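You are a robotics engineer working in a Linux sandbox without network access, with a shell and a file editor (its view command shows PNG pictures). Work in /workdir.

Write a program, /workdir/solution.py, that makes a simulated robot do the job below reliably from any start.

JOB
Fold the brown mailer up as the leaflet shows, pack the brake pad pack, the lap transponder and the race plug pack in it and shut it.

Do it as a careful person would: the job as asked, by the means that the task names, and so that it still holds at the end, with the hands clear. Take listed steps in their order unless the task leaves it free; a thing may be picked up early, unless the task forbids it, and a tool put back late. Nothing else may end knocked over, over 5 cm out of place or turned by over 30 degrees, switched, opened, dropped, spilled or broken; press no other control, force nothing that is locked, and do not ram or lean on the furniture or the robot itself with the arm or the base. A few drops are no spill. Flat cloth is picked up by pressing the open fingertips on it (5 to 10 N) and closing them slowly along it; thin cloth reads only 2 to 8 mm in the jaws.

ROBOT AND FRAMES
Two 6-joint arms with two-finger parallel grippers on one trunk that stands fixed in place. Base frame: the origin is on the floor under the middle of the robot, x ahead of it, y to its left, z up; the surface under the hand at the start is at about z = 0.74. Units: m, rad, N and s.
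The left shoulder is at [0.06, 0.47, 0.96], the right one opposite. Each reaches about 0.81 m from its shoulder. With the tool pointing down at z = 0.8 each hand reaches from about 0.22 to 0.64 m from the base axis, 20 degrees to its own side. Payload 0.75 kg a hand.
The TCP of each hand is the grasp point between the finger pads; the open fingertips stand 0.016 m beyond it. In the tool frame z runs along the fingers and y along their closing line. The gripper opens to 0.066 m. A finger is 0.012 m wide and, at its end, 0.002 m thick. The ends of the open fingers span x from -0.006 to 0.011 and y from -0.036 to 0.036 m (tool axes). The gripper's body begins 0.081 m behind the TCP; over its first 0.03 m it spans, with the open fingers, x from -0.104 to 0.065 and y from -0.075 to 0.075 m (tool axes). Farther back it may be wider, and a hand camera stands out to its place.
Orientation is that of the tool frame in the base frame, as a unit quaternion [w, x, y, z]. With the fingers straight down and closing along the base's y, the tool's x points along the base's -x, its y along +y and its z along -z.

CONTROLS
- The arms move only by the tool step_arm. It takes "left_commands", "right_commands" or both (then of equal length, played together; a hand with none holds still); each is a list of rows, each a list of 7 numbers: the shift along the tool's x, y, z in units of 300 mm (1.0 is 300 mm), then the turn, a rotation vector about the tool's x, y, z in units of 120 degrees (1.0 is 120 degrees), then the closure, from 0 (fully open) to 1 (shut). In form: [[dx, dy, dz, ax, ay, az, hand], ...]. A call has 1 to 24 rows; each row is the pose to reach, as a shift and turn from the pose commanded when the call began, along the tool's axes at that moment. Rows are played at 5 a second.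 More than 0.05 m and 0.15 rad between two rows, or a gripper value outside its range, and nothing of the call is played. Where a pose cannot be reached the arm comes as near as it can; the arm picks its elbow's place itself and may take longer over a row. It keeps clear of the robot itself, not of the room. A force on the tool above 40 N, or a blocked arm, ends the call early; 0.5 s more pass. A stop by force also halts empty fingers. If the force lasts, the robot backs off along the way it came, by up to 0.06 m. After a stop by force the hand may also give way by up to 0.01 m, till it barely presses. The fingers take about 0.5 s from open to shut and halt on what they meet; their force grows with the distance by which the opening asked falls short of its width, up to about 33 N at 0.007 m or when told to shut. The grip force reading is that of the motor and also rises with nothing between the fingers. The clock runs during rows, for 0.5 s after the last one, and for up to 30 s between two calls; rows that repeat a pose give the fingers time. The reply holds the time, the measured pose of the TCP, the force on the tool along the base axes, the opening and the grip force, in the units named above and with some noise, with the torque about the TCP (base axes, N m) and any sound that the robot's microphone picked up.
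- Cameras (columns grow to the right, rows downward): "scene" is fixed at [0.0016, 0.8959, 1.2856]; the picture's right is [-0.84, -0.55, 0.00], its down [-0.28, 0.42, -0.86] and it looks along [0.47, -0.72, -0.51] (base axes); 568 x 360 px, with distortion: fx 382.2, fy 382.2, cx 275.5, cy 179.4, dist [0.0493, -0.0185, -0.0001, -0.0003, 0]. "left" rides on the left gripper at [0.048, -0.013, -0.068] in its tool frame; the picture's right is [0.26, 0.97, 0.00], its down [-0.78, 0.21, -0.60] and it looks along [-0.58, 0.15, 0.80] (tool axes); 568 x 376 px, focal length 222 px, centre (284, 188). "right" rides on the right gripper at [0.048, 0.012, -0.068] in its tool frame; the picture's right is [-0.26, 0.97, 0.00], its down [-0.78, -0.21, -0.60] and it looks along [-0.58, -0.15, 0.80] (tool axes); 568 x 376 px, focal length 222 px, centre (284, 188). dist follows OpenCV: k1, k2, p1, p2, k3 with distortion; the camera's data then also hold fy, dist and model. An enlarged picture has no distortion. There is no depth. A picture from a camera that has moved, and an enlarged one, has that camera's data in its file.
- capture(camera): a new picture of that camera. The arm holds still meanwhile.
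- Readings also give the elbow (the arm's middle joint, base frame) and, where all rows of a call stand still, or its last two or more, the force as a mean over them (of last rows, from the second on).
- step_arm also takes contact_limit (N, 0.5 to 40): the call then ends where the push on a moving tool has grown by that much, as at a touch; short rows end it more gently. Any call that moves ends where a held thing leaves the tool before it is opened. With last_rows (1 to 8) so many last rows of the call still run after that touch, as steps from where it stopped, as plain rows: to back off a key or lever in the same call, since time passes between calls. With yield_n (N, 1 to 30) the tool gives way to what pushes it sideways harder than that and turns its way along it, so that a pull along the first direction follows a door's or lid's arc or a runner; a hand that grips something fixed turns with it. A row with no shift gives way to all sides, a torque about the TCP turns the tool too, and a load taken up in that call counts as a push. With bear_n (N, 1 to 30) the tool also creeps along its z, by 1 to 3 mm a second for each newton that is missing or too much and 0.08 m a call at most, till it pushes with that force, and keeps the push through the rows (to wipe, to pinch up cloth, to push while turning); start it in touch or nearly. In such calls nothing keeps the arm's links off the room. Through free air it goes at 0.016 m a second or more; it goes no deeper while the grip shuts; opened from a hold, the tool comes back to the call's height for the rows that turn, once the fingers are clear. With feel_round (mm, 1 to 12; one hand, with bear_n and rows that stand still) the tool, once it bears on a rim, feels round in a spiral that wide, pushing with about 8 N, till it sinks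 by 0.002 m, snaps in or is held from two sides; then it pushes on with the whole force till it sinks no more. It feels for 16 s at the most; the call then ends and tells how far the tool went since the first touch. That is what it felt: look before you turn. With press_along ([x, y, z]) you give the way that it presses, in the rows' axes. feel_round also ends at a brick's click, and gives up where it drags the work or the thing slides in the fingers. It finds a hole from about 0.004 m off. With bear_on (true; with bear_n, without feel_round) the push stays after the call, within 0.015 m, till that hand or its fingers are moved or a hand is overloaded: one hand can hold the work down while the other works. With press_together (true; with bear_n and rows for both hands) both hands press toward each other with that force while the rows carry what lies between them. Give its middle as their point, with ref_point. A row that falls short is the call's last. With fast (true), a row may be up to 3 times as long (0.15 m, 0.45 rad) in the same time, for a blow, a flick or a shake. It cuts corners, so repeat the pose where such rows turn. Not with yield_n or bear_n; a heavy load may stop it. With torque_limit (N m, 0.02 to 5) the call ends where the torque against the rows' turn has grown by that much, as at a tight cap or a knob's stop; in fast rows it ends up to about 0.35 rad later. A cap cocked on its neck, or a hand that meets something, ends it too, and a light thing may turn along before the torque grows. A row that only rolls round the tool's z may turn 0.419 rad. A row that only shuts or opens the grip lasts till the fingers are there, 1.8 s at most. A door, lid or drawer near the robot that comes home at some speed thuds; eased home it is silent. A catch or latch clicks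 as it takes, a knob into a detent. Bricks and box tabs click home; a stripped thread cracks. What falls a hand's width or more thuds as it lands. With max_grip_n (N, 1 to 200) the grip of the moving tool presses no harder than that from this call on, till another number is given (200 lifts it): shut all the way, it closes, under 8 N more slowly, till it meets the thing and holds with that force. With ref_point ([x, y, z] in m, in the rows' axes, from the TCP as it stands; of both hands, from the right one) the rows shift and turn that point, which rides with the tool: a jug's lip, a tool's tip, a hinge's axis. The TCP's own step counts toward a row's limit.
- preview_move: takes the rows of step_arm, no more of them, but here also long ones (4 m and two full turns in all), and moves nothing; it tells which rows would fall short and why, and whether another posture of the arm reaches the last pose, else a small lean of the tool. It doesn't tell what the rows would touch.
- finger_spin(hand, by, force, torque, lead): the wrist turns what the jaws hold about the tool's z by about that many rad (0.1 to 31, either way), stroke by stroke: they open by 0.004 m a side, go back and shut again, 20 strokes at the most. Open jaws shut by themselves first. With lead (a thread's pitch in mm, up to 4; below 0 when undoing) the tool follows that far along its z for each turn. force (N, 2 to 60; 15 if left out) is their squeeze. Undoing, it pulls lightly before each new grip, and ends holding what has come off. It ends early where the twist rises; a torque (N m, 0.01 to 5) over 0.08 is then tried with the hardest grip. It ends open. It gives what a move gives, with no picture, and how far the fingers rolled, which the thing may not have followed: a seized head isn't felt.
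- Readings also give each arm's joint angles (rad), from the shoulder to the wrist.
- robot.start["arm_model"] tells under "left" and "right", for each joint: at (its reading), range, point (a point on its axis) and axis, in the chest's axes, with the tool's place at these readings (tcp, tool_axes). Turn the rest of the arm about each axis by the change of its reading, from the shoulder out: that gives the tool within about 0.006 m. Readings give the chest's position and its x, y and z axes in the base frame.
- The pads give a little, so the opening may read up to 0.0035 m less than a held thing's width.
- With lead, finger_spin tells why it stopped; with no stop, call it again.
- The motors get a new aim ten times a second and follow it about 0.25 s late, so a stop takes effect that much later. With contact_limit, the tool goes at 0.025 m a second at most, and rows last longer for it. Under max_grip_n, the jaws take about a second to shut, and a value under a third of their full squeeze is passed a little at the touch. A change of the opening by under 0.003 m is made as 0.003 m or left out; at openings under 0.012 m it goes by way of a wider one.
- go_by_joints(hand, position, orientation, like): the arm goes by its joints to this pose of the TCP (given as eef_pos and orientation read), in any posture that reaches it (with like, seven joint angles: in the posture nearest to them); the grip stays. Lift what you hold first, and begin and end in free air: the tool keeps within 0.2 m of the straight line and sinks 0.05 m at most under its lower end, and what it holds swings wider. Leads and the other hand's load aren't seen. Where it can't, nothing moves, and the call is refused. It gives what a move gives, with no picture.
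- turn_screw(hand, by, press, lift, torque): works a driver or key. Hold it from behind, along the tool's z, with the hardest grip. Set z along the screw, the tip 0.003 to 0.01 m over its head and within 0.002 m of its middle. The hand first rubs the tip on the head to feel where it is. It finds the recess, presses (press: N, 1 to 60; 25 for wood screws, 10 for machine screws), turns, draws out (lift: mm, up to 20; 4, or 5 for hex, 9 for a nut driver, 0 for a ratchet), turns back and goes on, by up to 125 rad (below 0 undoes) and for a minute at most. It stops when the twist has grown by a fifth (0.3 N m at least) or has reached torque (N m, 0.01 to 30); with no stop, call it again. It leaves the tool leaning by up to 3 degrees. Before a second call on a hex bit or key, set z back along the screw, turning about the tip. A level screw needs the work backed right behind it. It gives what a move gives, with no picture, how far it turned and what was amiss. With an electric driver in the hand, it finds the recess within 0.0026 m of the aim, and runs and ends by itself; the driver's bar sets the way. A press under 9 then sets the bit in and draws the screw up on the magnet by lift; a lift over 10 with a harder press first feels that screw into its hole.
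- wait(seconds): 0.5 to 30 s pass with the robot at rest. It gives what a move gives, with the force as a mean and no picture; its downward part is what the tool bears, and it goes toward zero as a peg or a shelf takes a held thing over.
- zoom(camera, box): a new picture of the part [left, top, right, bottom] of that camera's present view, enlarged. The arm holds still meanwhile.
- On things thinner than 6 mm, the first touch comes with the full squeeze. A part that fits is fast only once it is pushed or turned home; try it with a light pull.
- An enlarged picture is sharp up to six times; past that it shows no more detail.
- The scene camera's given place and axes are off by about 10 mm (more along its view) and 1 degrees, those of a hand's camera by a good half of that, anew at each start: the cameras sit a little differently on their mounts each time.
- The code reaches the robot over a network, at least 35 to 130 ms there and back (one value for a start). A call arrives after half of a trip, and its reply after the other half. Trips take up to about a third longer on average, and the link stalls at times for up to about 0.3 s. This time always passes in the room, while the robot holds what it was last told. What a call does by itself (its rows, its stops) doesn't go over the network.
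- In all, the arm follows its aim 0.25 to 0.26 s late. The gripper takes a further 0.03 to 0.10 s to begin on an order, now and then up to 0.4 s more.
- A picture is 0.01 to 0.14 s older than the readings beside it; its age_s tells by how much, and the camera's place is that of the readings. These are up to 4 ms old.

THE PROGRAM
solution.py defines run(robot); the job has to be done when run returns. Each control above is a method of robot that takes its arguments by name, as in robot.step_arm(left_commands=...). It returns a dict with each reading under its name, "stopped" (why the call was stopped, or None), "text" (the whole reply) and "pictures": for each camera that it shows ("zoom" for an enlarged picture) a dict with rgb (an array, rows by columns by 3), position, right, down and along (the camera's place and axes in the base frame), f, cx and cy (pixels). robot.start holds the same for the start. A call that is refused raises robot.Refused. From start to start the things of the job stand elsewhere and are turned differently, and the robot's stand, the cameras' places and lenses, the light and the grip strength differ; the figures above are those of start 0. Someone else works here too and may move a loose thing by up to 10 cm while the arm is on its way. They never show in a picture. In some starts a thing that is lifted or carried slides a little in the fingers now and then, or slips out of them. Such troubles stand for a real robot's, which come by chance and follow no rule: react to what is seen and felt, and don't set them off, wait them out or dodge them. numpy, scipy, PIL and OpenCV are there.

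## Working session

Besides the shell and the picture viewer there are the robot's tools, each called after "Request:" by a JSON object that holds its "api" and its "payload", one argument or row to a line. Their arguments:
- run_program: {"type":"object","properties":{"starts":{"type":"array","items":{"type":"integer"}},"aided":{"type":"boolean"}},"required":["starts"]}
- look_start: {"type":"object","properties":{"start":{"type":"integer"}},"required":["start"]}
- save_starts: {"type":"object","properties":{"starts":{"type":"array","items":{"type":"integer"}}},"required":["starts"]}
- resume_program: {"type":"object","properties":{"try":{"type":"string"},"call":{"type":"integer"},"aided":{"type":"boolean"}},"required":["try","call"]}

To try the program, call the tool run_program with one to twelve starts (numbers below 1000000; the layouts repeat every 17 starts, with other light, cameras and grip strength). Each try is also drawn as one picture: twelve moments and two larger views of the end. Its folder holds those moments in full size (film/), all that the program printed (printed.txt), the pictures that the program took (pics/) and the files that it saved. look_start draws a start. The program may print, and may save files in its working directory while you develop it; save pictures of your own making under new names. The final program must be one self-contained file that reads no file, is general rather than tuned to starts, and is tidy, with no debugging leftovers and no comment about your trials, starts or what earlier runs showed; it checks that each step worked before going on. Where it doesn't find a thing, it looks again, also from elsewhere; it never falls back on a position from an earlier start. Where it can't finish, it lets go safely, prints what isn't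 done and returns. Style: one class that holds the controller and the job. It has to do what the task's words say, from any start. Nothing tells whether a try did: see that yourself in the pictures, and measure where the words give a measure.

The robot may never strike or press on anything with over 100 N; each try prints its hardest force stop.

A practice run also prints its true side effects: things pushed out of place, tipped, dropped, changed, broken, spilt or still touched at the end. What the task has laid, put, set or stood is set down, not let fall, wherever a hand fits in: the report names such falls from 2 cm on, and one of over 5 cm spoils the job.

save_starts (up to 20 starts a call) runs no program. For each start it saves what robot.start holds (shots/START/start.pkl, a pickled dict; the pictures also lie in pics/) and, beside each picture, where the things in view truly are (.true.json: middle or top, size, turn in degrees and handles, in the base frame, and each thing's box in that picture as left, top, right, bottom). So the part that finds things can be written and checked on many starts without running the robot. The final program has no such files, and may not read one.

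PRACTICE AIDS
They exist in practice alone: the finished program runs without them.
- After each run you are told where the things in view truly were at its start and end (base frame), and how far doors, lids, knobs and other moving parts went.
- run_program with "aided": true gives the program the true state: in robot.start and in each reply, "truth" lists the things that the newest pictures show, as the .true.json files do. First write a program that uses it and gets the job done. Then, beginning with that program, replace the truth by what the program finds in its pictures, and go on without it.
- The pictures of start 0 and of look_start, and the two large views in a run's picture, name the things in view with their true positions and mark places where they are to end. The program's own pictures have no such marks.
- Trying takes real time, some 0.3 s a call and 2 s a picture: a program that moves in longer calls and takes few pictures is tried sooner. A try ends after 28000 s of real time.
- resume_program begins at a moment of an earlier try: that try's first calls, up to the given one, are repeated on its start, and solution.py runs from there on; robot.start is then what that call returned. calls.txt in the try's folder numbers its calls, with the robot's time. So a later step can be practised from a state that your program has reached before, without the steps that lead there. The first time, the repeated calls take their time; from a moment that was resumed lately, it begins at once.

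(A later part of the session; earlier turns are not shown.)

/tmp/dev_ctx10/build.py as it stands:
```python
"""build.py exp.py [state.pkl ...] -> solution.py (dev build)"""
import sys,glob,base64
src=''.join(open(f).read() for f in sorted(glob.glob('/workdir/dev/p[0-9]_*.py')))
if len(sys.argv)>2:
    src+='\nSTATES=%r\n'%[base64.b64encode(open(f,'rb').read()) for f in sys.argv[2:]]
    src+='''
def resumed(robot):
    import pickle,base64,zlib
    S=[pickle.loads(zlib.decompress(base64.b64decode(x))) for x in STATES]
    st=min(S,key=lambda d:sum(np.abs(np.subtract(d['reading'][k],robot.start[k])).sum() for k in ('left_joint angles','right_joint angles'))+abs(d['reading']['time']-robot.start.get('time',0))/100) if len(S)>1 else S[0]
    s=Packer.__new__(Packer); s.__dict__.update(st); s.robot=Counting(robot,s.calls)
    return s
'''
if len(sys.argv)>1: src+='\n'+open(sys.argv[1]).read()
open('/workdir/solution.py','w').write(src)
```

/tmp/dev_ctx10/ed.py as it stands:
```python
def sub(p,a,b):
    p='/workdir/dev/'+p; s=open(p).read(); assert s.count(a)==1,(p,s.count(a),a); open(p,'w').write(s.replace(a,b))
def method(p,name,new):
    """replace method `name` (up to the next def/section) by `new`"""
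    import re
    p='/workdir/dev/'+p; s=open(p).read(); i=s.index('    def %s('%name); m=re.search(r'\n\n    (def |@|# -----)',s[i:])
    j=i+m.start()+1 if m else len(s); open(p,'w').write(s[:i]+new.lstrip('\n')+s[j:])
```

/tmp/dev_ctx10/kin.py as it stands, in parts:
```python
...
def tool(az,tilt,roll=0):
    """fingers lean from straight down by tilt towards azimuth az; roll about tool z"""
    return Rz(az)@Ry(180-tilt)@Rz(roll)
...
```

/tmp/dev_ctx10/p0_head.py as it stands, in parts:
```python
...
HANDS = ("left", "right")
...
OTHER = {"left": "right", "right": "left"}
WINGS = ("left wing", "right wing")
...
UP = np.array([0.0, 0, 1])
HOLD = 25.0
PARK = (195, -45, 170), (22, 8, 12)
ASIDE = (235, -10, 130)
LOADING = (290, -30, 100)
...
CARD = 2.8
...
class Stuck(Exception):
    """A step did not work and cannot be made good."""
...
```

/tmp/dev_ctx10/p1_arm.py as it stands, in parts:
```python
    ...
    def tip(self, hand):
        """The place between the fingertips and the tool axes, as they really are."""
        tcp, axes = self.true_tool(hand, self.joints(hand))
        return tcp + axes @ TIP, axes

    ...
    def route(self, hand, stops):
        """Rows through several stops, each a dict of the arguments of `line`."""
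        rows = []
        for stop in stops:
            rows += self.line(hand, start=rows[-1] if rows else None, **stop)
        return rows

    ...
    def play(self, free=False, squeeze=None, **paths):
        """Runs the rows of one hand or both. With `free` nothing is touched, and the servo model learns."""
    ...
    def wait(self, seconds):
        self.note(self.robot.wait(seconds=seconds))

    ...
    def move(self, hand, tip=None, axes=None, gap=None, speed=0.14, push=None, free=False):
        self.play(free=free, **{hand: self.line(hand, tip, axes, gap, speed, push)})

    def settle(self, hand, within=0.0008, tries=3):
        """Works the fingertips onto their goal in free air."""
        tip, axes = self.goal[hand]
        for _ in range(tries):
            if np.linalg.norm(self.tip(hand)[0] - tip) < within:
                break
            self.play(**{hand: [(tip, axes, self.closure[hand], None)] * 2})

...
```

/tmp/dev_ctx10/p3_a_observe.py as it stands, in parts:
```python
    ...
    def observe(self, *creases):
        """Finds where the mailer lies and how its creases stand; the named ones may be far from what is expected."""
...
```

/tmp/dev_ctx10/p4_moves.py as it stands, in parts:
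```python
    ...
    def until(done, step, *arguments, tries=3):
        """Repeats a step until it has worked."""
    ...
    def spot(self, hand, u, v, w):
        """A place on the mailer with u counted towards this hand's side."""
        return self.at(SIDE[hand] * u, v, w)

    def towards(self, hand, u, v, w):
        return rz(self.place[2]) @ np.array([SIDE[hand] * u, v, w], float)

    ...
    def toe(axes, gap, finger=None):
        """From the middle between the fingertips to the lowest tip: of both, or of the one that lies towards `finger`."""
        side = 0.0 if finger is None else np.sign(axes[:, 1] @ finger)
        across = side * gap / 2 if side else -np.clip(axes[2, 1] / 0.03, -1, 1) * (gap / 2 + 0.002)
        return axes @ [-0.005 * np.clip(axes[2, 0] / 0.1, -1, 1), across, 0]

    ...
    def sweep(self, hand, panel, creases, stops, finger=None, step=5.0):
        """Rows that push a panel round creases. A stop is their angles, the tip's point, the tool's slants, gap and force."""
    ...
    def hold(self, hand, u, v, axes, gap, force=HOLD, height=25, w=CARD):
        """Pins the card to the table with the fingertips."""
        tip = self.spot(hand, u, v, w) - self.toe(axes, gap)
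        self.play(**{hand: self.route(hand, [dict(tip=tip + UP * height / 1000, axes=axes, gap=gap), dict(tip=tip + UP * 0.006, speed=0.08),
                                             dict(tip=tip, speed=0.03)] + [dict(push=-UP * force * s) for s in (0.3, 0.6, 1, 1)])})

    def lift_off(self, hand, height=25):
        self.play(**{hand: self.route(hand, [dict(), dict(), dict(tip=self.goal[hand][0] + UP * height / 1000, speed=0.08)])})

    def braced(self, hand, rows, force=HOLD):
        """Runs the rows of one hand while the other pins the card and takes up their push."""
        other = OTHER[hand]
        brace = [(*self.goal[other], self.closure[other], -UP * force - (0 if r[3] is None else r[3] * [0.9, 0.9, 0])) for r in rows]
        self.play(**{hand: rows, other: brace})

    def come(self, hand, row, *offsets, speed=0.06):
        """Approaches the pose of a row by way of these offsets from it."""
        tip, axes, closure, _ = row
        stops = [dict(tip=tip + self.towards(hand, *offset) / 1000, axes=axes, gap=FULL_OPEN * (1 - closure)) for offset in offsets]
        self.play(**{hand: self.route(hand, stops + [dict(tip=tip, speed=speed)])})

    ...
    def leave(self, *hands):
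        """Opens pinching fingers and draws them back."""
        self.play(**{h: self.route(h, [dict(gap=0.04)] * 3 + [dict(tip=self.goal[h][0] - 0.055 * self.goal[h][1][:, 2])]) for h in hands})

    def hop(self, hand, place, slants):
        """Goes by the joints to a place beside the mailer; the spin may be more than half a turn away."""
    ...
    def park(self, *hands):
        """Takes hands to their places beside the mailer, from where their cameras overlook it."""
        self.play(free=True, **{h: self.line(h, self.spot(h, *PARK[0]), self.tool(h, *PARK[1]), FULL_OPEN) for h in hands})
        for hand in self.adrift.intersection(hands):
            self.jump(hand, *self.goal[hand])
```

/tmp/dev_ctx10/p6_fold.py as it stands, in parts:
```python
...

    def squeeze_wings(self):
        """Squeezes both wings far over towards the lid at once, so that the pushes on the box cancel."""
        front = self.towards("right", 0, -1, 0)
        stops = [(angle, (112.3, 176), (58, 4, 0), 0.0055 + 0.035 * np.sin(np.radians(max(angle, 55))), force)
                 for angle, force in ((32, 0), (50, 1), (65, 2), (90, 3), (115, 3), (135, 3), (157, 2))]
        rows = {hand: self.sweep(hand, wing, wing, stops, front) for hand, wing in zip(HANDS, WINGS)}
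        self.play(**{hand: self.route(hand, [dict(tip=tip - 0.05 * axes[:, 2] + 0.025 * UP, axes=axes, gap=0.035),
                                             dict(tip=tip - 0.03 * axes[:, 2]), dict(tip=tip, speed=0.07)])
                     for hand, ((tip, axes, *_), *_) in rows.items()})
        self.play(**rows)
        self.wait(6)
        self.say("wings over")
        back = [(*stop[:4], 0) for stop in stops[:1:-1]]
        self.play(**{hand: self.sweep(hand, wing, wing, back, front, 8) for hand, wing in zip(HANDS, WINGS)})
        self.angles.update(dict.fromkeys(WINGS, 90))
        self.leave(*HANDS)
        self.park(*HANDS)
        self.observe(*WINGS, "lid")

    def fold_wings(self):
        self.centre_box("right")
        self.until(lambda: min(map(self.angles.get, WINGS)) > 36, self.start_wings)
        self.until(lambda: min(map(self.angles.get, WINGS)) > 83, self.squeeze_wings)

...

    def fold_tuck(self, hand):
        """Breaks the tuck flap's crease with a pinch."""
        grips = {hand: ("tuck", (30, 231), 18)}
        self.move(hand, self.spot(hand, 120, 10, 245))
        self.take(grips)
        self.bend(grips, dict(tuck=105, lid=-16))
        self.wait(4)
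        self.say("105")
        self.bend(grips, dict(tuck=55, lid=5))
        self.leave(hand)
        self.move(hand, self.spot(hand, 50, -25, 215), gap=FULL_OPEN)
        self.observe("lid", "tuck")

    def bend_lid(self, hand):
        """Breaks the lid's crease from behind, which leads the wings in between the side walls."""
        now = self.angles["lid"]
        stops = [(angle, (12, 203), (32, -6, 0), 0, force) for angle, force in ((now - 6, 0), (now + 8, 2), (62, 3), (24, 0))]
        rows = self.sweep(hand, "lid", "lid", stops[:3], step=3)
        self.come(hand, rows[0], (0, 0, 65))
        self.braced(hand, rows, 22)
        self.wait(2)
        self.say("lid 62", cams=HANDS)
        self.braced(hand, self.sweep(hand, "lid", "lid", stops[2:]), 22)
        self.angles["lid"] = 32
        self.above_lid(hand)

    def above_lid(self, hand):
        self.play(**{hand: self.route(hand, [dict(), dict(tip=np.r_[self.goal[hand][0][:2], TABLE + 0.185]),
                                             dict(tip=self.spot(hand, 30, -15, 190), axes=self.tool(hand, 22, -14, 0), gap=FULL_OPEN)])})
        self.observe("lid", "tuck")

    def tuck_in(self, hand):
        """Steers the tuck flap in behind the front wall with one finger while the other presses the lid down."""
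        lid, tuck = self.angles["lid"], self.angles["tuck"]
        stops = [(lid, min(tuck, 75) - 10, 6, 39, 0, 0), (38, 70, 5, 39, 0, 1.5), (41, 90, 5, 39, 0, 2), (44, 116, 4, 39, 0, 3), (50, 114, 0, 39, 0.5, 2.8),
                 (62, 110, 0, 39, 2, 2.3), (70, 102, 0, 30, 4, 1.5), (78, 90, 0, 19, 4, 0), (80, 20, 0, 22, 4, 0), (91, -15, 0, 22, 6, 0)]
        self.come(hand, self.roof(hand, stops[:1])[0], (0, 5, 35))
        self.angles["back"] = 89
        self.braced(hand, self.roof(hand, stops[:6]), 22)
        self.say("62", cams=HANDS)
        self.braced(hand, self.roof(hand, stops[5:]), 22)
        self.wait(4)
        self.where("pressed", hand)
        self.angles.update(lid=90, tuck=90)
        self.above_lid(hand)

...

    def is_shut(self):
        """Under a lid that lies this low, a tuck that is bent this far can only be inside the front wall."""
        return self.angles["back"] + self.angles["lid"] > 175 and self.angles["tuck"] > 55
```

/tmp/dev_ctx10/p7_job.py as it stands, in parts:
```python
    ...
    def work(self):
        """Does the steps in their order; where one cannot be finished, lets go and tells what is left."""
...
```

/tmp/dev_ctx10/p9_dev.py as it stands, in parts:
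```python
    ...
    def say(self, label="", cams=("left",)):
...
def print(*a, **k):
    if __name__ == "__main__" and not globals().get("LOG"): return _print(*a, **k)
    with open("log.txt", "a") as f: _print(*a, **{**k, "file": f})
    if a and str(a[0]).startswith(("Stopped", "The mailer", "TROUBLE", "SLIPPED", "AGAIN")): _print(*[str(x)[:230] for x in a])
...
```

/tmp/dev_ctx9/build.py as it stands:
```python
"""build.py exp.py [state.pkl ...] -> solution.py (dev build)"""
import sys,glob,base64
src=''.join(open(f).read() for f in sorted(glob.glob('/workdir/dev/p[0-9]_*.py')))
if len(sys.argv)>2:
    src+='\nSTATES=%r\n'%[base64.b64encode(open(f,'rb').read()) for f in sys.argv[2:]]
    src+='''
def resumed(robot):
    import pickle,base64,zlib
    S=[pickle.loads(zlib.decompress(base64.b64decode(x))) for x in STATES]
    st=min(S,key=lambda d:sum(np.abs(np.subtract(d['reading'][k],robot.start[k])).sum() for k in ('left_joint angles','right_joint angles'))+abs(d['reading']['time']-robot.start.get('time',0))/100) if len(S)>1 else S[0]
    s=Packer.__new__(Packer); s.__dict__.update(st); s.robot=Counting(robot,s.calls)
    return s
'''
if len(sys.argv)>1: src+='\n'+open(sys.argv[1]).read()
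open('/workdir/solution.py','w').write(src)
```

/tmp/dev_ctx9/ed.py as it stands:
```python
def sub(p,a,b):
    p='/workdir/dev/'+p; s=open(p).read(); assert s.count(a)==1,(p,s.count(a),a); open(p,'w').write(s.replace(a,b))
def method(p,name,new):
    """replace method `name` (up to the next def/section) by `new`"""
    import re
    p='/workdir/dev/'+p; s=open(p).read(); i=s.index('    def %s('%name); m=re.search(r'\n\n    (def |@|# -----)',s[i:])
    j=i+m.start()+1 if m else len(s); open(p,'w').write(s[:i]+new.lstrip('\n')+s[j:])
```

```bash
cd /workdir && python3 - <<'E'
exec(open('/workdir/dev/ed.py').read())
method('p6_fold.py','squeeze_wings','''
    def squeeze_wings(self):
        """Squeezes both wings far over towards the lid at once, so that the pushes on the box cancel."""
        front, over, back = self.towards("right", 0, -1, 0), {}, {}
        for hand, wing in zip(HANDS, WINGS):
            last = 160 + (np.clip(92 - self.angles[wing], -4, 7) if self.angles[wing] > 70 else 0)
            stops = [(angle, (112.3, 176), (58, 4, 0), 0.0055 + 0.035 * np.sin(np.radians(max(angle, 55))), force)
                     for angle, force in ((32, 0), (50, 1), (65, 2), (90, 3), (115, 3), (135, 3), (last, 2))]
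            over[hand] = self.sweep(hand, wing, wing, stops, front)
            back[hand] = self.sweep(hand, wing, wing, [(*stop[:4], 0) for stop in stops[:1:-1]], front, 8)
        self.play(**{hand: self.route(hand, [dict(tip=tip - 0.05 * axes[:, 2] + 0.025 * UP, axes=axes, gap=0.035),
                                             dict(tip=tip - 0.03 * axes[:, 2]), dict(tip=tip, speed=0.07)])
                     for hand, ((tip, axes, *_), *_) in over.items()})
        self.play(**over)
        self.wait(6)
        self.say("wings over")
        self.play(**back)
        self.angles.update(dict.fromkeys(WINGS, 90))
        self.leave(*HANDS)
        self.park(*HANDS)
        self.observe(*WINGS, "lid")
''')
sub('p6_fold.py','WINGS)) > 83, self.squeeze_wings','WINGS)) > 88.5, self.squeeze_wings')
sub('p6_fold.py','''    def fold_wings(self):
''','''    def fold_wings(self):
        """Folds the wings at least square; one that stands out would catch on top of its side wall."""
''')
method('p6_fold.py','bend_lid','''
    def bend_lid(self, hand):
        """Breaks the lid's crease from behind, which leads the wings in between the side walls."""
        now = self.angles["lid"]
        *stops, eased = [(angle, (12, 203), (32, -6, 0), 0, force)
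                         for angle, force in ((now - 6, 0), (now + 8, 2), (36, 2.5), (49, 2.8), (62, 3), (24, 0))]
        self.come(hand, self.sweep(hand, "lid", "lid", stops[:1])[0], (0, 0, 65))
        for leg in (stops[:3], stops[2:4], stops[3:]):
            self.braced(hand, self.sweep(hand, "lid", "lid", leg, step=3), 22)
            if not self.pins(OTHER[hand]):
                break
        self.wait(2)
        self.say("lid 62", cams=HANDS)
        self.braced(hand, self.sweep(hand, "lid", "lid", [leg[-1], eased]), 22)
        self.angles["lid"] = 32
        self.above_lid(hand)
''')
method('p6_fold.py','shut','''
    def pins(self, hand):
        return self.push[hand] is not None and np.linalg.norm(self.tip(hand)[0] - self.goal[hand][0]) < 0.013

    def with_box_held(self, step, hand):
        """Does a step while the other hand presses on top of its side wall. If that hand was shoved off, a wing may have caught."""
        other = OTHER[hand]
        if not self.pins(other):
            again = self.push[other] is not None
            if again:
                self.free_box(other)
                if self.angles["lid"] < 18:
                    self.squeeze_wings()
            self.hop(other, (200, -10, 130), (25, -5, 180))
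            self.hold(other, 90.8, -22, self.tool(other, 38, 0, 180), 0.044, force=22, w=61)
            if again:
                self.above_lid(hand, 215)
            else:
                self.observe("lid", "tuck")
        step(hand)

    def free_box(self, holder):
        self.lift_off(holder, 30)
        self.park(OTHER[holder])
        self.move(holder, self.spot(holder, 200, -10, 130))
        self.hop(holder, *PARK)
        self.observe("lid")

    def shut(self):
        for name, step, done in (("folding the tuck", self.fold_tuck, lambda: self.angles["tuck"] > 45),
                                 ("bending the lid", self.bend_lid, lambda: self.angles["lid"] > 22),
                                 ("tucking in", self.tuck_in, self.is_shut)):
            self.until(done, self.with_box_held, step, "right")
        self.free_box("left")
        if not self.is_shut():
            raise Stuck("the lid has come open again")
''')
E
grep -n "def above_lid" -A5 dev/p6_fold.py
```

```text
382:    def above_lid(self, hand):
383-        self.play(**{hand: self.route(hand, [dict(), dict(tip=np.r_[self.goal[hand][0][:2], TABLE + 0.185]),
384-                                             dict(tip=self.spot(hand, 30, -15, 190), axes=self.tool(hand, 22, -14, 0), gap=FULL_OPEN)])})
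385-        self.observe("lid", "tuck")
386-
387-    def tuck_in(self, hand):
```

```bash
cd /workdir && python3 - <<'E'
exec(open('/workdir/dev/ed.py').read())
p='/workdir/dev/p6_fold.py'; s=open(p).read()
i=s.index('    def pins('); j=s.index('    def is_shut(')
s=s[:i]+'''    def shut(self):
        self.until(lambda: self.angles["tuck"] > 45, self.fold_tuck, "right")
        self.until(lambda: self.angles["lid"] > 22, self.bend_lid, "right")
        self.until(self.is_shut, self.tuck_in, "right")
        self.free_box("left")
        if not self.is_shut():
            raise Stuck("the lid has come open again")

'''+s[j:]
s=s.replace('''    def fold_tuck(self, hand):''','''    def pins(self, hand):
        return self.push[hand] is not None and np.linalg.norm(self.tip(hand)[0] - self.goal[hand][0]) < 0.013

    def hold_box(self, hand):
        """Sees to it that a hand presses on top of its side wall. If it was shoved off, a wing may have caught."""
        if self.pins(hand):
            return
        if self.push[hand] is not None:
            self.free_box(hand)
            if self.angles["lid"] < 18:
                self.squeeze_wings()
            self.move(OTHER[hand], self.spot(OTHER[hand], 50, -25, 215))
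        self.hop(hand, (200, -10, 130), (25, -5, 180))
        self.hold(hand, 90.8, -22, self.tool(hand, 38, 0, 180), 0.044, force=22, w=61)
        self.observe("lid", "tuck")

    def free_box(self, hand):
        self.lift_off(hand, 30)
        self.park(OTHER[hand])
        self.move(hand, self.spot(hand, 200, -10, 130))
        self.hop(hand, *PARK)
        self.observe("lid")

    def fold_tuck(self, hand):''')
s=s.replace('''        grips = {hand: ("tuck", (30, 231), 18)}
''','''        self.hold_box(OTHER[hand])
        grips = {hand: ("tuck", (30, 231), 18)}
''').replace('''        now = self.angles["lid"]
        *stops''','''        self.hold_box(OTHER[hand])
        now = self.angles["lid"]
        *stops''').replace('''        lid, tuck = self.angles["lid"], self.angles["tuck"]
        stops = [(lid, min(tuck, 75) - 10, 6, 39, 0, 0), (38, 70, 5, 39, 0, 1.5), (41, 90, 5, 39, 0, 2), (44, 116, 4, 39, 0, 3), (50, 114, 0, 39, 0.5, 2.8),
                 (62, 110, 0, 39, 2, 2.3), (70, 102, 0, 30, 4, 1.5), (78, 90, 0, 19, 4, 0), (80, 20, 0, 22, 4, 0), (91, -15, 0, 22, 6, 0)]
''','''        self.hold_box(OTHER[hand])
        lid, tuck = self.angles["lid"], self.angles["tuck"]
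        stops = [(lid, min(tuck, 75) - 10, 6, 39, 0, 0), (38, 70, 5, 39, 0, 1.5), (41, 90, 5, 39, 0, 2), (44, 116, 4, 39, 0, 3),
                 (50, 114, 0, 39, 0.5, 2.8), (62, 110, 0, 39, 2, 2.3), (70, 102, 0, 30, 4, 1.5), (78, 90, 0, 19, 4, 0),
                 (80, 20, 0, 22, 4, 0), (91, -15, 0, 22, 6, 0)]
''')
open(p,'w').write(s)
E
cat > dev/h1.py <<'E'
def run(robot):
    s = resumed(robot); s.first = 7; s.work()
E
cat > dev/h2.py <<'E'
def run(robot):
    s = resumed(robot); s.first = 8; s.work()
E
python3 dev/build.py dev/h2.py data/065_107/s433.pkl && python3 dev/lint.py
```

```text
bad call come 1613
no attr told 2046
unused run
unused local outline {'flat'}
unused local let_go {'gap'}
unused local report {'sd'}
unused local trace {'row'}
unused local dump {'name'}
```

Request:
{"api": "resume_program", "payload": {
  "try": "065_start107",
  "call": 433,
  "aided": true
}}

```text
start 107: the program ran to its end; ended at 917 s after 74 calls; force stops 0; side effects: none; picture: runs/066_start107/film.png
truly, at the start (base frame, m): brown mailer middle [0.361, 0.004, 0.741], turned -90.0 degrees; brake pad pack middle [0.497, 0.306, 0.748], turned 74.0 degrees; brown mailer inside top [0.365, 0.004, 0.743], turned -90.0 degrees; lap transponder middle [0.56, -0.348, 0.749], turned 84.0 degrees; race plug pack middle [0.412, -0.36, 0.751], turned 53.0 degrees; brown mailer right inner wall middle [0.36, -0.179, 0.741], turned to 0.0 degrees (shut 90.0, open 0.0); brown mailer right wall top middle [0.36, -0.147, 0.741], turned to 0.0 degrees (shut 90.0, open 0.0); brown mailer left outer wall middle [0.362, 0.122, 0.741], turned to -0.0 degrees (shut 90.0, open 0.0); brown mailer left wall top middle [0.363, 0.155, 0.741], turned to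 0.0 degrees (shut 90.0, open 0.0); brown mailer right outer wall middle [0.361, -0.114, 0.741], turned to -0.0 degrees (shut 90.0, open 0.0); brown mailer left front ear middle [0.28, 0.113, 0.741], turned to -0.0 degrees (shut 90.0, open 0.0); brown mailer left inner wall middle [0.363, 0.187, 0.741], turned to 0.0 degrees (shut 90.0, open 0.0); brown mailer right back ear middle [0.443, -0.105, 0.741], turned to 0.0 degrees (shut 90.0, open 0.0); brown mailer right front ear middle [0.279, -0.104, 0.741], turned to -0.0 degrees (shut 90.0, open 0.0); brown mailer left back ear middle [0.444, 0.112, 0.741], turned to 0.0 degrees (shut 90.0, open 0.0); brown mailer front wall middle [0.278, 0.005, 0.741], turned to 0.0 degrees (shut 90.0, open 0.0)
truly, at the end (base frame, m): brown mailer left wall top middle [0.343, 0.072, 0.801], turned to 82.2 degrees (shut 90.0, open 0.0); brown mailer right wall top middle [0.305, -0.095, 0.801], turned to 80.8 degrees (shut 90.0, open 0.0); brown mailer left outer wall middle [0.343, 0.075, 0.771], turned to 89.6 degrees (shut 90.0, open 0.0); brown mailer left inner wall middle [0.342, 0.068, 0.772], turned to 97.1 degrees (shut 90.0, open 0.0); brown mailer left lid wing middle [0.342, 0.062, 0.777], turned to 93.7 degrees (shut 90.0, open 0.0); brown mailer right outer wall middle [0.304, -0.098, 0.771], turned to 89.6 degrees (shut 90.0, open 0.0); brown mailer right inner wall middle [0.306, -0.091, 0.773], turned to 98.4 degrees (shut 90.0, open 0.0); brown mailer right lid wing middle [0.308, -0.086, 0.777], turned to 93.4 degrees (shut 90.0, open 0.0); brown mailer lid middle [0.324, -0.012, 0.798], turned to 91.5 degrees (shut 90.0, open 0.0); brown mailer front wall middle [0.271, 0.0, 0.771], turned to 89.5 degrees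 (shut 90.0, open 0.0); brown mailer tuck flap middle [0.274, 0.0, 0.77], turned to 88.0 degrees (shut 90.0, open 0.0); brown mailer back wall middle [0.376, -0.023, 0.771], turned to 90.9 degrees (shut 90.0, open 0.0)
truly, parts that move: brown mailer right inner wall turns from 90 (shut) to 0 (open) degrees: 0 at the start, 0 to 106.8 on the way, 98.4 at the end; brown mailer right wall top turns from 90 (shut) to 0 (open) degrees: 0 at the start, -0.4 to 97.8 on the way, 80.8 at the end; brown mailer left outer wall turns from 90 (shut) to 0 (open) degrees: -0 at the start, -0 to 90.4 on the way, 89.6 at the end; brown mailer left wall top turns from 90 (shut) to 0 (open) degrees: 0 at the start, -0.4 to 97.5 on the way, 82.2 at the end; brown mailer right outer wall turns from 90 (shut) to 0 (open) degrees: -0 at the start, -0.1 to 90.4 on the way, 89.6 at the end; brown mailer left front ear turns from 90 (shut) to 0 (open) degrees: -0 at the start, -34.4 to 160.8 on the way, 89.6 at the end; brown mailer left inner wall turns from 90 (shut) to 0 (open) degrees: 0 at the start, 0 to 103.9 on the way, 97.1 at the end; brown mailer right back ear turns from 90 (shut) to 0 (open) degrees: 0 at the start, -27.8 to 158.4 on the way, 89.5 at the end
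AGAIN bend_lid right
The mailer is folded, packed and shut.
```

```bash
cd /workdir; cut -c1-200 runs/066_start107/log.txt
```

```text
[obs t=776 #438] q0.88 moved [ 0.  0. -0.] lid=4 tuck=-3(0) | l [-88. -23.  61.]/[-1.2 -1.  -3.2]
[105 t=793 #442] l [-88. -23.  61.]/[-1.6 -0.2 -3.4]
[obs t=798 #448] q0.94 moved [2. 0. 1.] front=90 lid=-2(1) tuck=56 | l [-88. -23.  61.]/[-1.5 -0.2 -3.4]
[lid 62 t=812 #452] l [-99. -29.  41.]/[-12.8  -5.7 -23.2] r [ 14. -17. 117.]/[ 1.6 -0.8 -3. ]
[obs t=816 #457] q0.95 moved [-53.  -2. -15.] lid=12 tuck=55 | l [-99. -33.  39.]/[-12.5  -9.9 -25.5]
AGAIN bend_lid right
[obs t=826 #464] q0.93 moved [-1. -5.  1.] lid=11 LW=88(84) | l [-196.  -47.  164.]/[-1.2 -1.8 -6.3]
[wings over t=844 #468] l [-47.  42. 121.]/[-2.7  7.   1.4] r [ 48.  41. 120.]/[1.9 7.7 0.7]
[obs t=852 #474] q0.96 moved [-4.  2.  1.] lid=10 LW=96 RW=95 | 
[obs t=863 #480] q0.96 moved [0. 0. 0.] lid=9 tuck=55 | l [-90. -24.  59.]/[-3.4 -2.3 -5.1]
[lid 62 t=877 #485] l [-90. -25.  59.]/[-3.7 -2.3 -5.3] r [ 13. -27. 101.]/[ 0.7 -0.5 -2.9]
[obs t=881 #490] q0.90 moved [ 0. -0. -0.] lid=34 tuck=57 | l [-90. -25.  59.]/[-3.6 -2.3 -5.3]
[62 t=892 #493] l [-90. -25.  59.]/[-3.6 -2.2 -5.4] r [  4. -31.  86.]/[ 0.4 -2.  -1.2]
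   pressed #496 r [  4.6 -46.7  63.2]/[ 1.2 -0.9 -3.2] g49.3 F[ 9. -4.  3.]
[obs t=907 #500] q0.92 moved [-1. -1. -0.] lid=90 tuck=77(88) | l [-90. -25.  59.]/[-3.7 -2.2 -5.5]
[obs t=916 #507] q0.95 moved [ 0. -0. -0.] lid=91 tuck=85 | 
The mailer is folded, packed and shut.
```

```bash
cd /workdir
grep -n "self.hold(" -A2 dev/p6_fold.py | cut -c1-170; awk 'length>130{print FILENAME":"FNR": "$0}' dev/p[0-8]_*.py | sed 's#dev/##' | cut -c1-22 | tr '\n' ' '
```

```text
10:        self.hold(other, 0, 92, holder, 0.03)
11-        self.base = "back"
12-        self.observe("back")
--
52:        self.hold(other, 33, 39, self.tool(other, 33, 0, 0), 0.025, height=15)
53-        self.observe("front")
54-        point, now = (22, -100), self.angles["front"]
--
81:        self.hold(other, 0, -13, holder, 0.02)
82-        self.observe("back")
83-        now = max(self.angles["back"] - 3, 2)
--
104:        self.hold(other, 193, 15, holder, 0.06)
105-        self.observe("back")
106-        now = self.angles["back"]
--
170:        self.hold(other, 162, 0, holder, 0.06)
171-        self.observe()
172-        for wall, angle in (("front", 156), ("back", 158)):
--
267:        self.hold(other, 33, -8, holder, 0.0)
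268-        self.observe()
269-        self.until(lambda: self.angles[hand + " outer"] > 12, self.start_side, hand)
--
366:        self.hold(hand, 90.8, -22, self.tool(hand, 38, 0, 180), 0.044, force=22, w=61)
367-        self.observe("lid", "tuck")
368-
p0_head.py:36: WORK_AR p0_head.py:37: PRESS_P p3_a_observe.py:21:    p3_a_observe.py:24:    p3_a_observe.py:37:    p3_a_observe.py:73:    p3_a_observe.py:96:    p3_start.py:8:         p3_start.py:72:        p3_start.py:93:        p3_start.py:100:       p3_start.py:137:       p3_start.py:142:       p3_start.py:143:       p4_moves.py:63:        p4_moves.py:87:        p4_moves.py:88:        p4_moves.py:96:        p4_moves.py:102:       p4_moves.py:111:       p4_moves.py:113:       p4_moves.py:153:       p5_things.py:12:       p5_things.py:75:       p5_things.py:76:       p5_things.py:90:       p5_things.py:120:      p5_things.py:129:      p5_things.py:207:      p5_things.py:234:      p5_things.py:240:      p5_things.py:250:      p5_things.py:253:      p5_things.py:254:      p6_fold.py:37:         p6_fold.py:56:         p6_fold.py:87:         p6_fold.py:111:        p6_fold.py:158:        p6_fold.py:215:        p6_fold.py:228:        p6_fold.py:237:        p6_fold.py:241:        p6_fold.py:409:        p7_job.py:12:          p7_job.py:47:          p7_job.py:51:          
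```

```bash
cd /workdir && python3 - <<'E'
exec(open('/workdir/dev/ed.py').read())
# hold with its own check
method('p4_moves.py','hold','''
    def hold(self, hand, place, axes, gap, *creases, force=HOLD, height=25):
        """Pins the card to the table with the fingertips, and looks whether they have come down at that place on it."""
        for _ in range(3):
            tip = self.spot(hand, *place) - self.toe(axes, gap)
            self.follow(hand, dict(tip=tip + UP * height / 1000, axes=axes, gap=gap), dict(tip=tip + UP * 0.006, speed=0.08),
                        dict(tip=tip, speed=0.03), *(dict(push=-UP * force * s) for s in (0.3, 0.6, 1, 1)))
            self.observe(*creases)
            if np.linalg.norm(self.spot(hand, *place) - self.toe(axes, gap) - self.tip(hand)[0]) < ASTRAY:
                return
            print("AGAIN hold")
            self.lift_off(hand, height)
        raise Stuck("the %s hand did not get hold of the mailer" % hand)

    def pins(self, hand):
        return self.push[hand] is not None and np.linalg.norm(self.tip(hand)[0] - self.goal[hand][0]) < ASTRAY
''')
sub('p6_fold.py','''    def pins(self, hand):
        return self.push[hand] is not None and np.linalg.norm(self.tip(hand)[0] - self.goal[hand][0]) < 0.013

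''','')
sub('p0_head.py','HOLD = 25.0\n','HOLD = 25.0\nASTRAY = 0.013\n')
sub('p6_fold.py','''        self.hold(other, 0, 92, holder, 0.03)
        self.base = "back"
        self.observe("back")
''','''        self.base = "back"
        self.hold(other, (0, 92, CARD), holder, 0.03, "back")
''')
sub('p6_fold.py','''        self.hold(other, 33, 39, self.tool(other, 33, 0, 0), 0.025, height=15)
        self.observe("front")
''','''        self.hold(other, (33, 39, CARD), self.tool(other, 33, 0, 0), 0.025, "front", height=15)
''')
sub('p6_fold.py','''        self.hold(other, 0, -13, holder, 0.02)
        self.observe("back")
''','''        self.hold(other, (0, -13, CARD), holder, 0.02, "back")
''')
sub('p6_fold.py','''        self.hold(other, 193, 15, holder, 0.06)
        self.observe("back")
''','''        self.hold(other, (193, 15, CARD), holder, 0.06, "back")
''')
sub('p6_fold.py','''        self.hold(other, 162, 0, holder, 0.06)
        self.observe()
''','''        self.hold(other, (162, 0, CARD), holder, 0.06)
''')
sub('p6_fold.py','''        self.hold(other, 33, -8, holder, 0.0)
        self.observe()
''','''        self.hold(other, (33, -8, CARD), holder, 0.0)
''')
sub('p6_fold.py','''        self.hold(hand, 90.8, -22, self.tool(hand, 38, 0, 180), 0.044, force=22, w=61)
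        self.observe("lid", "tuck")
''','''        self.hold(hand, (90.8, -22, 61), self.tool(hand, 38, 0, 180), 0.044, "lid", "tuck", force=22)
''')
sub('p1_arm.py','''    def settle(self''','''    def follow(self, hand, *stops, **options):
        self.play(**options, **{hand: self.route(hand, stops)})

    def settle(self''')
E
grep -n "self.play(.*{\(hand\|other\): self.route(\(hand\|other\)\|play(right=" dev/p[0-8]_*.py | sed 's#dev/##' | cut -c1-100
```

```text
p1_arm.py:182:        self.play(**options, **{hand: self.route(hand, stops)})
p4_moves.py:101:        self.play(**{hand: self.route(hand, [dict(), dict(), dict(tip=self.goal[hand
p4_moves.py:113:        self.play(**{hand: self.route(hand, stops + [dict(tip=tip, speed=speed)])})
p4_moves.py:121:        self.play(**{hand: self.route(hand, [dict(tip=clear + UP * 0.025, axes=axes,
p4_moves.py:123:        self.play(**{hand: self.route(hand, [dict(tip=clear, speed=0.025), dict(push
p5_things.py:47:            self.play(right=self.route("right", [dict(tip=self.at(0, -12, 100), gap=
p5_things.py:129:        self.play(**{hand: self.route(hand, [dict(tip=np.r_[tip[:2], self.goal[hand
p5_things.py:145:        self.play(**{hand: self.route(hand, [dict(tip=np.r_[tip[:2], max(tip[2], TA
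p5_things.py:211:                self.play(**{hand: self.route(hand, [dict(tip=tip + 0.03 * UP), dic
p5_things.py:250:        self.play(free=True, **{hand: self.route(hand, [dict(tip=self.spot(hand, 15
p5_things.py:253:        self.play(**{hand: self.route(hand, [dict(tip=self.at(u - 0.5 * slant, v - 
p5_things.py:257:        self.play(**{hand: self.route(hand, [dict(tip=self.goal[hand][0] - 0.025 * 
p6_fold.py:21:        self.play(**{hand: self.route(hand, [dict(tip=under + 0.012 * front + 0.008 * 
p6_fold.py:27:        self.play(**{other: self.route(other, [dict(tip=floor + 0.045 * UP, axes=holde
p6_fold.py:141:        self.play(**{hand: self.route(hand, [dict(tip=self.goal[hand][0] + self.towar
p6_fold.py:189:        self.play(**{hand: self.route(hand, [dict(tip=self.spot(hand, 222, -6, 25) - 
p6_fold.py:216:        self.play(**{other: self.route(other, [dict(tip=self.spot(other, 50, -12, 72)
p6_fold.py:232:            self.play(squeeze=200, **{hand: self.route(hand, [dict(tip=self.spot(hand
p6_fold.py:236:                self.play(**{hand: self.route(hand, [dict(axes=self.tool(hand, tilt, 
p6_fold.py:239:            self.play(**{hand: self.route(hand, [dict(axes=upright @ turn(swing * s),
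p6_fold.py:244:            self.play(**{hand: self.route(hand, [dict(axes=self.tool(hand, -8, 12, -9
p6_fold.py:248:        self.play(**{hand: self.route(hand, [dict(axes=self.tool(hand, -6, 12, -90)),
p6_fold.py:260:        self.play(**{other: self.route(other, [dict(tip=self.spot(other, 60, -35, 110
p6_fold.py:279:        self.play(**{hand: self.route(hand, [on_wall(0.07, gap=0.034), on_wall(0, spe
p6_fold.py:281:        self.play(**{hand: self.route(hand, [on_wall(0, speed=0.03)] * 4 + [dict(gap=
p6_fold.py:310:        self.play(**{hand: self.route(hand, [dict(tip=tip - 0.05 * axes[:, 2] + 0.025
p6_fold.py:398:        self.play(**{hand: self.route(hand, [dict(), dict(tip=np.r_[self.goal[hand][0
```

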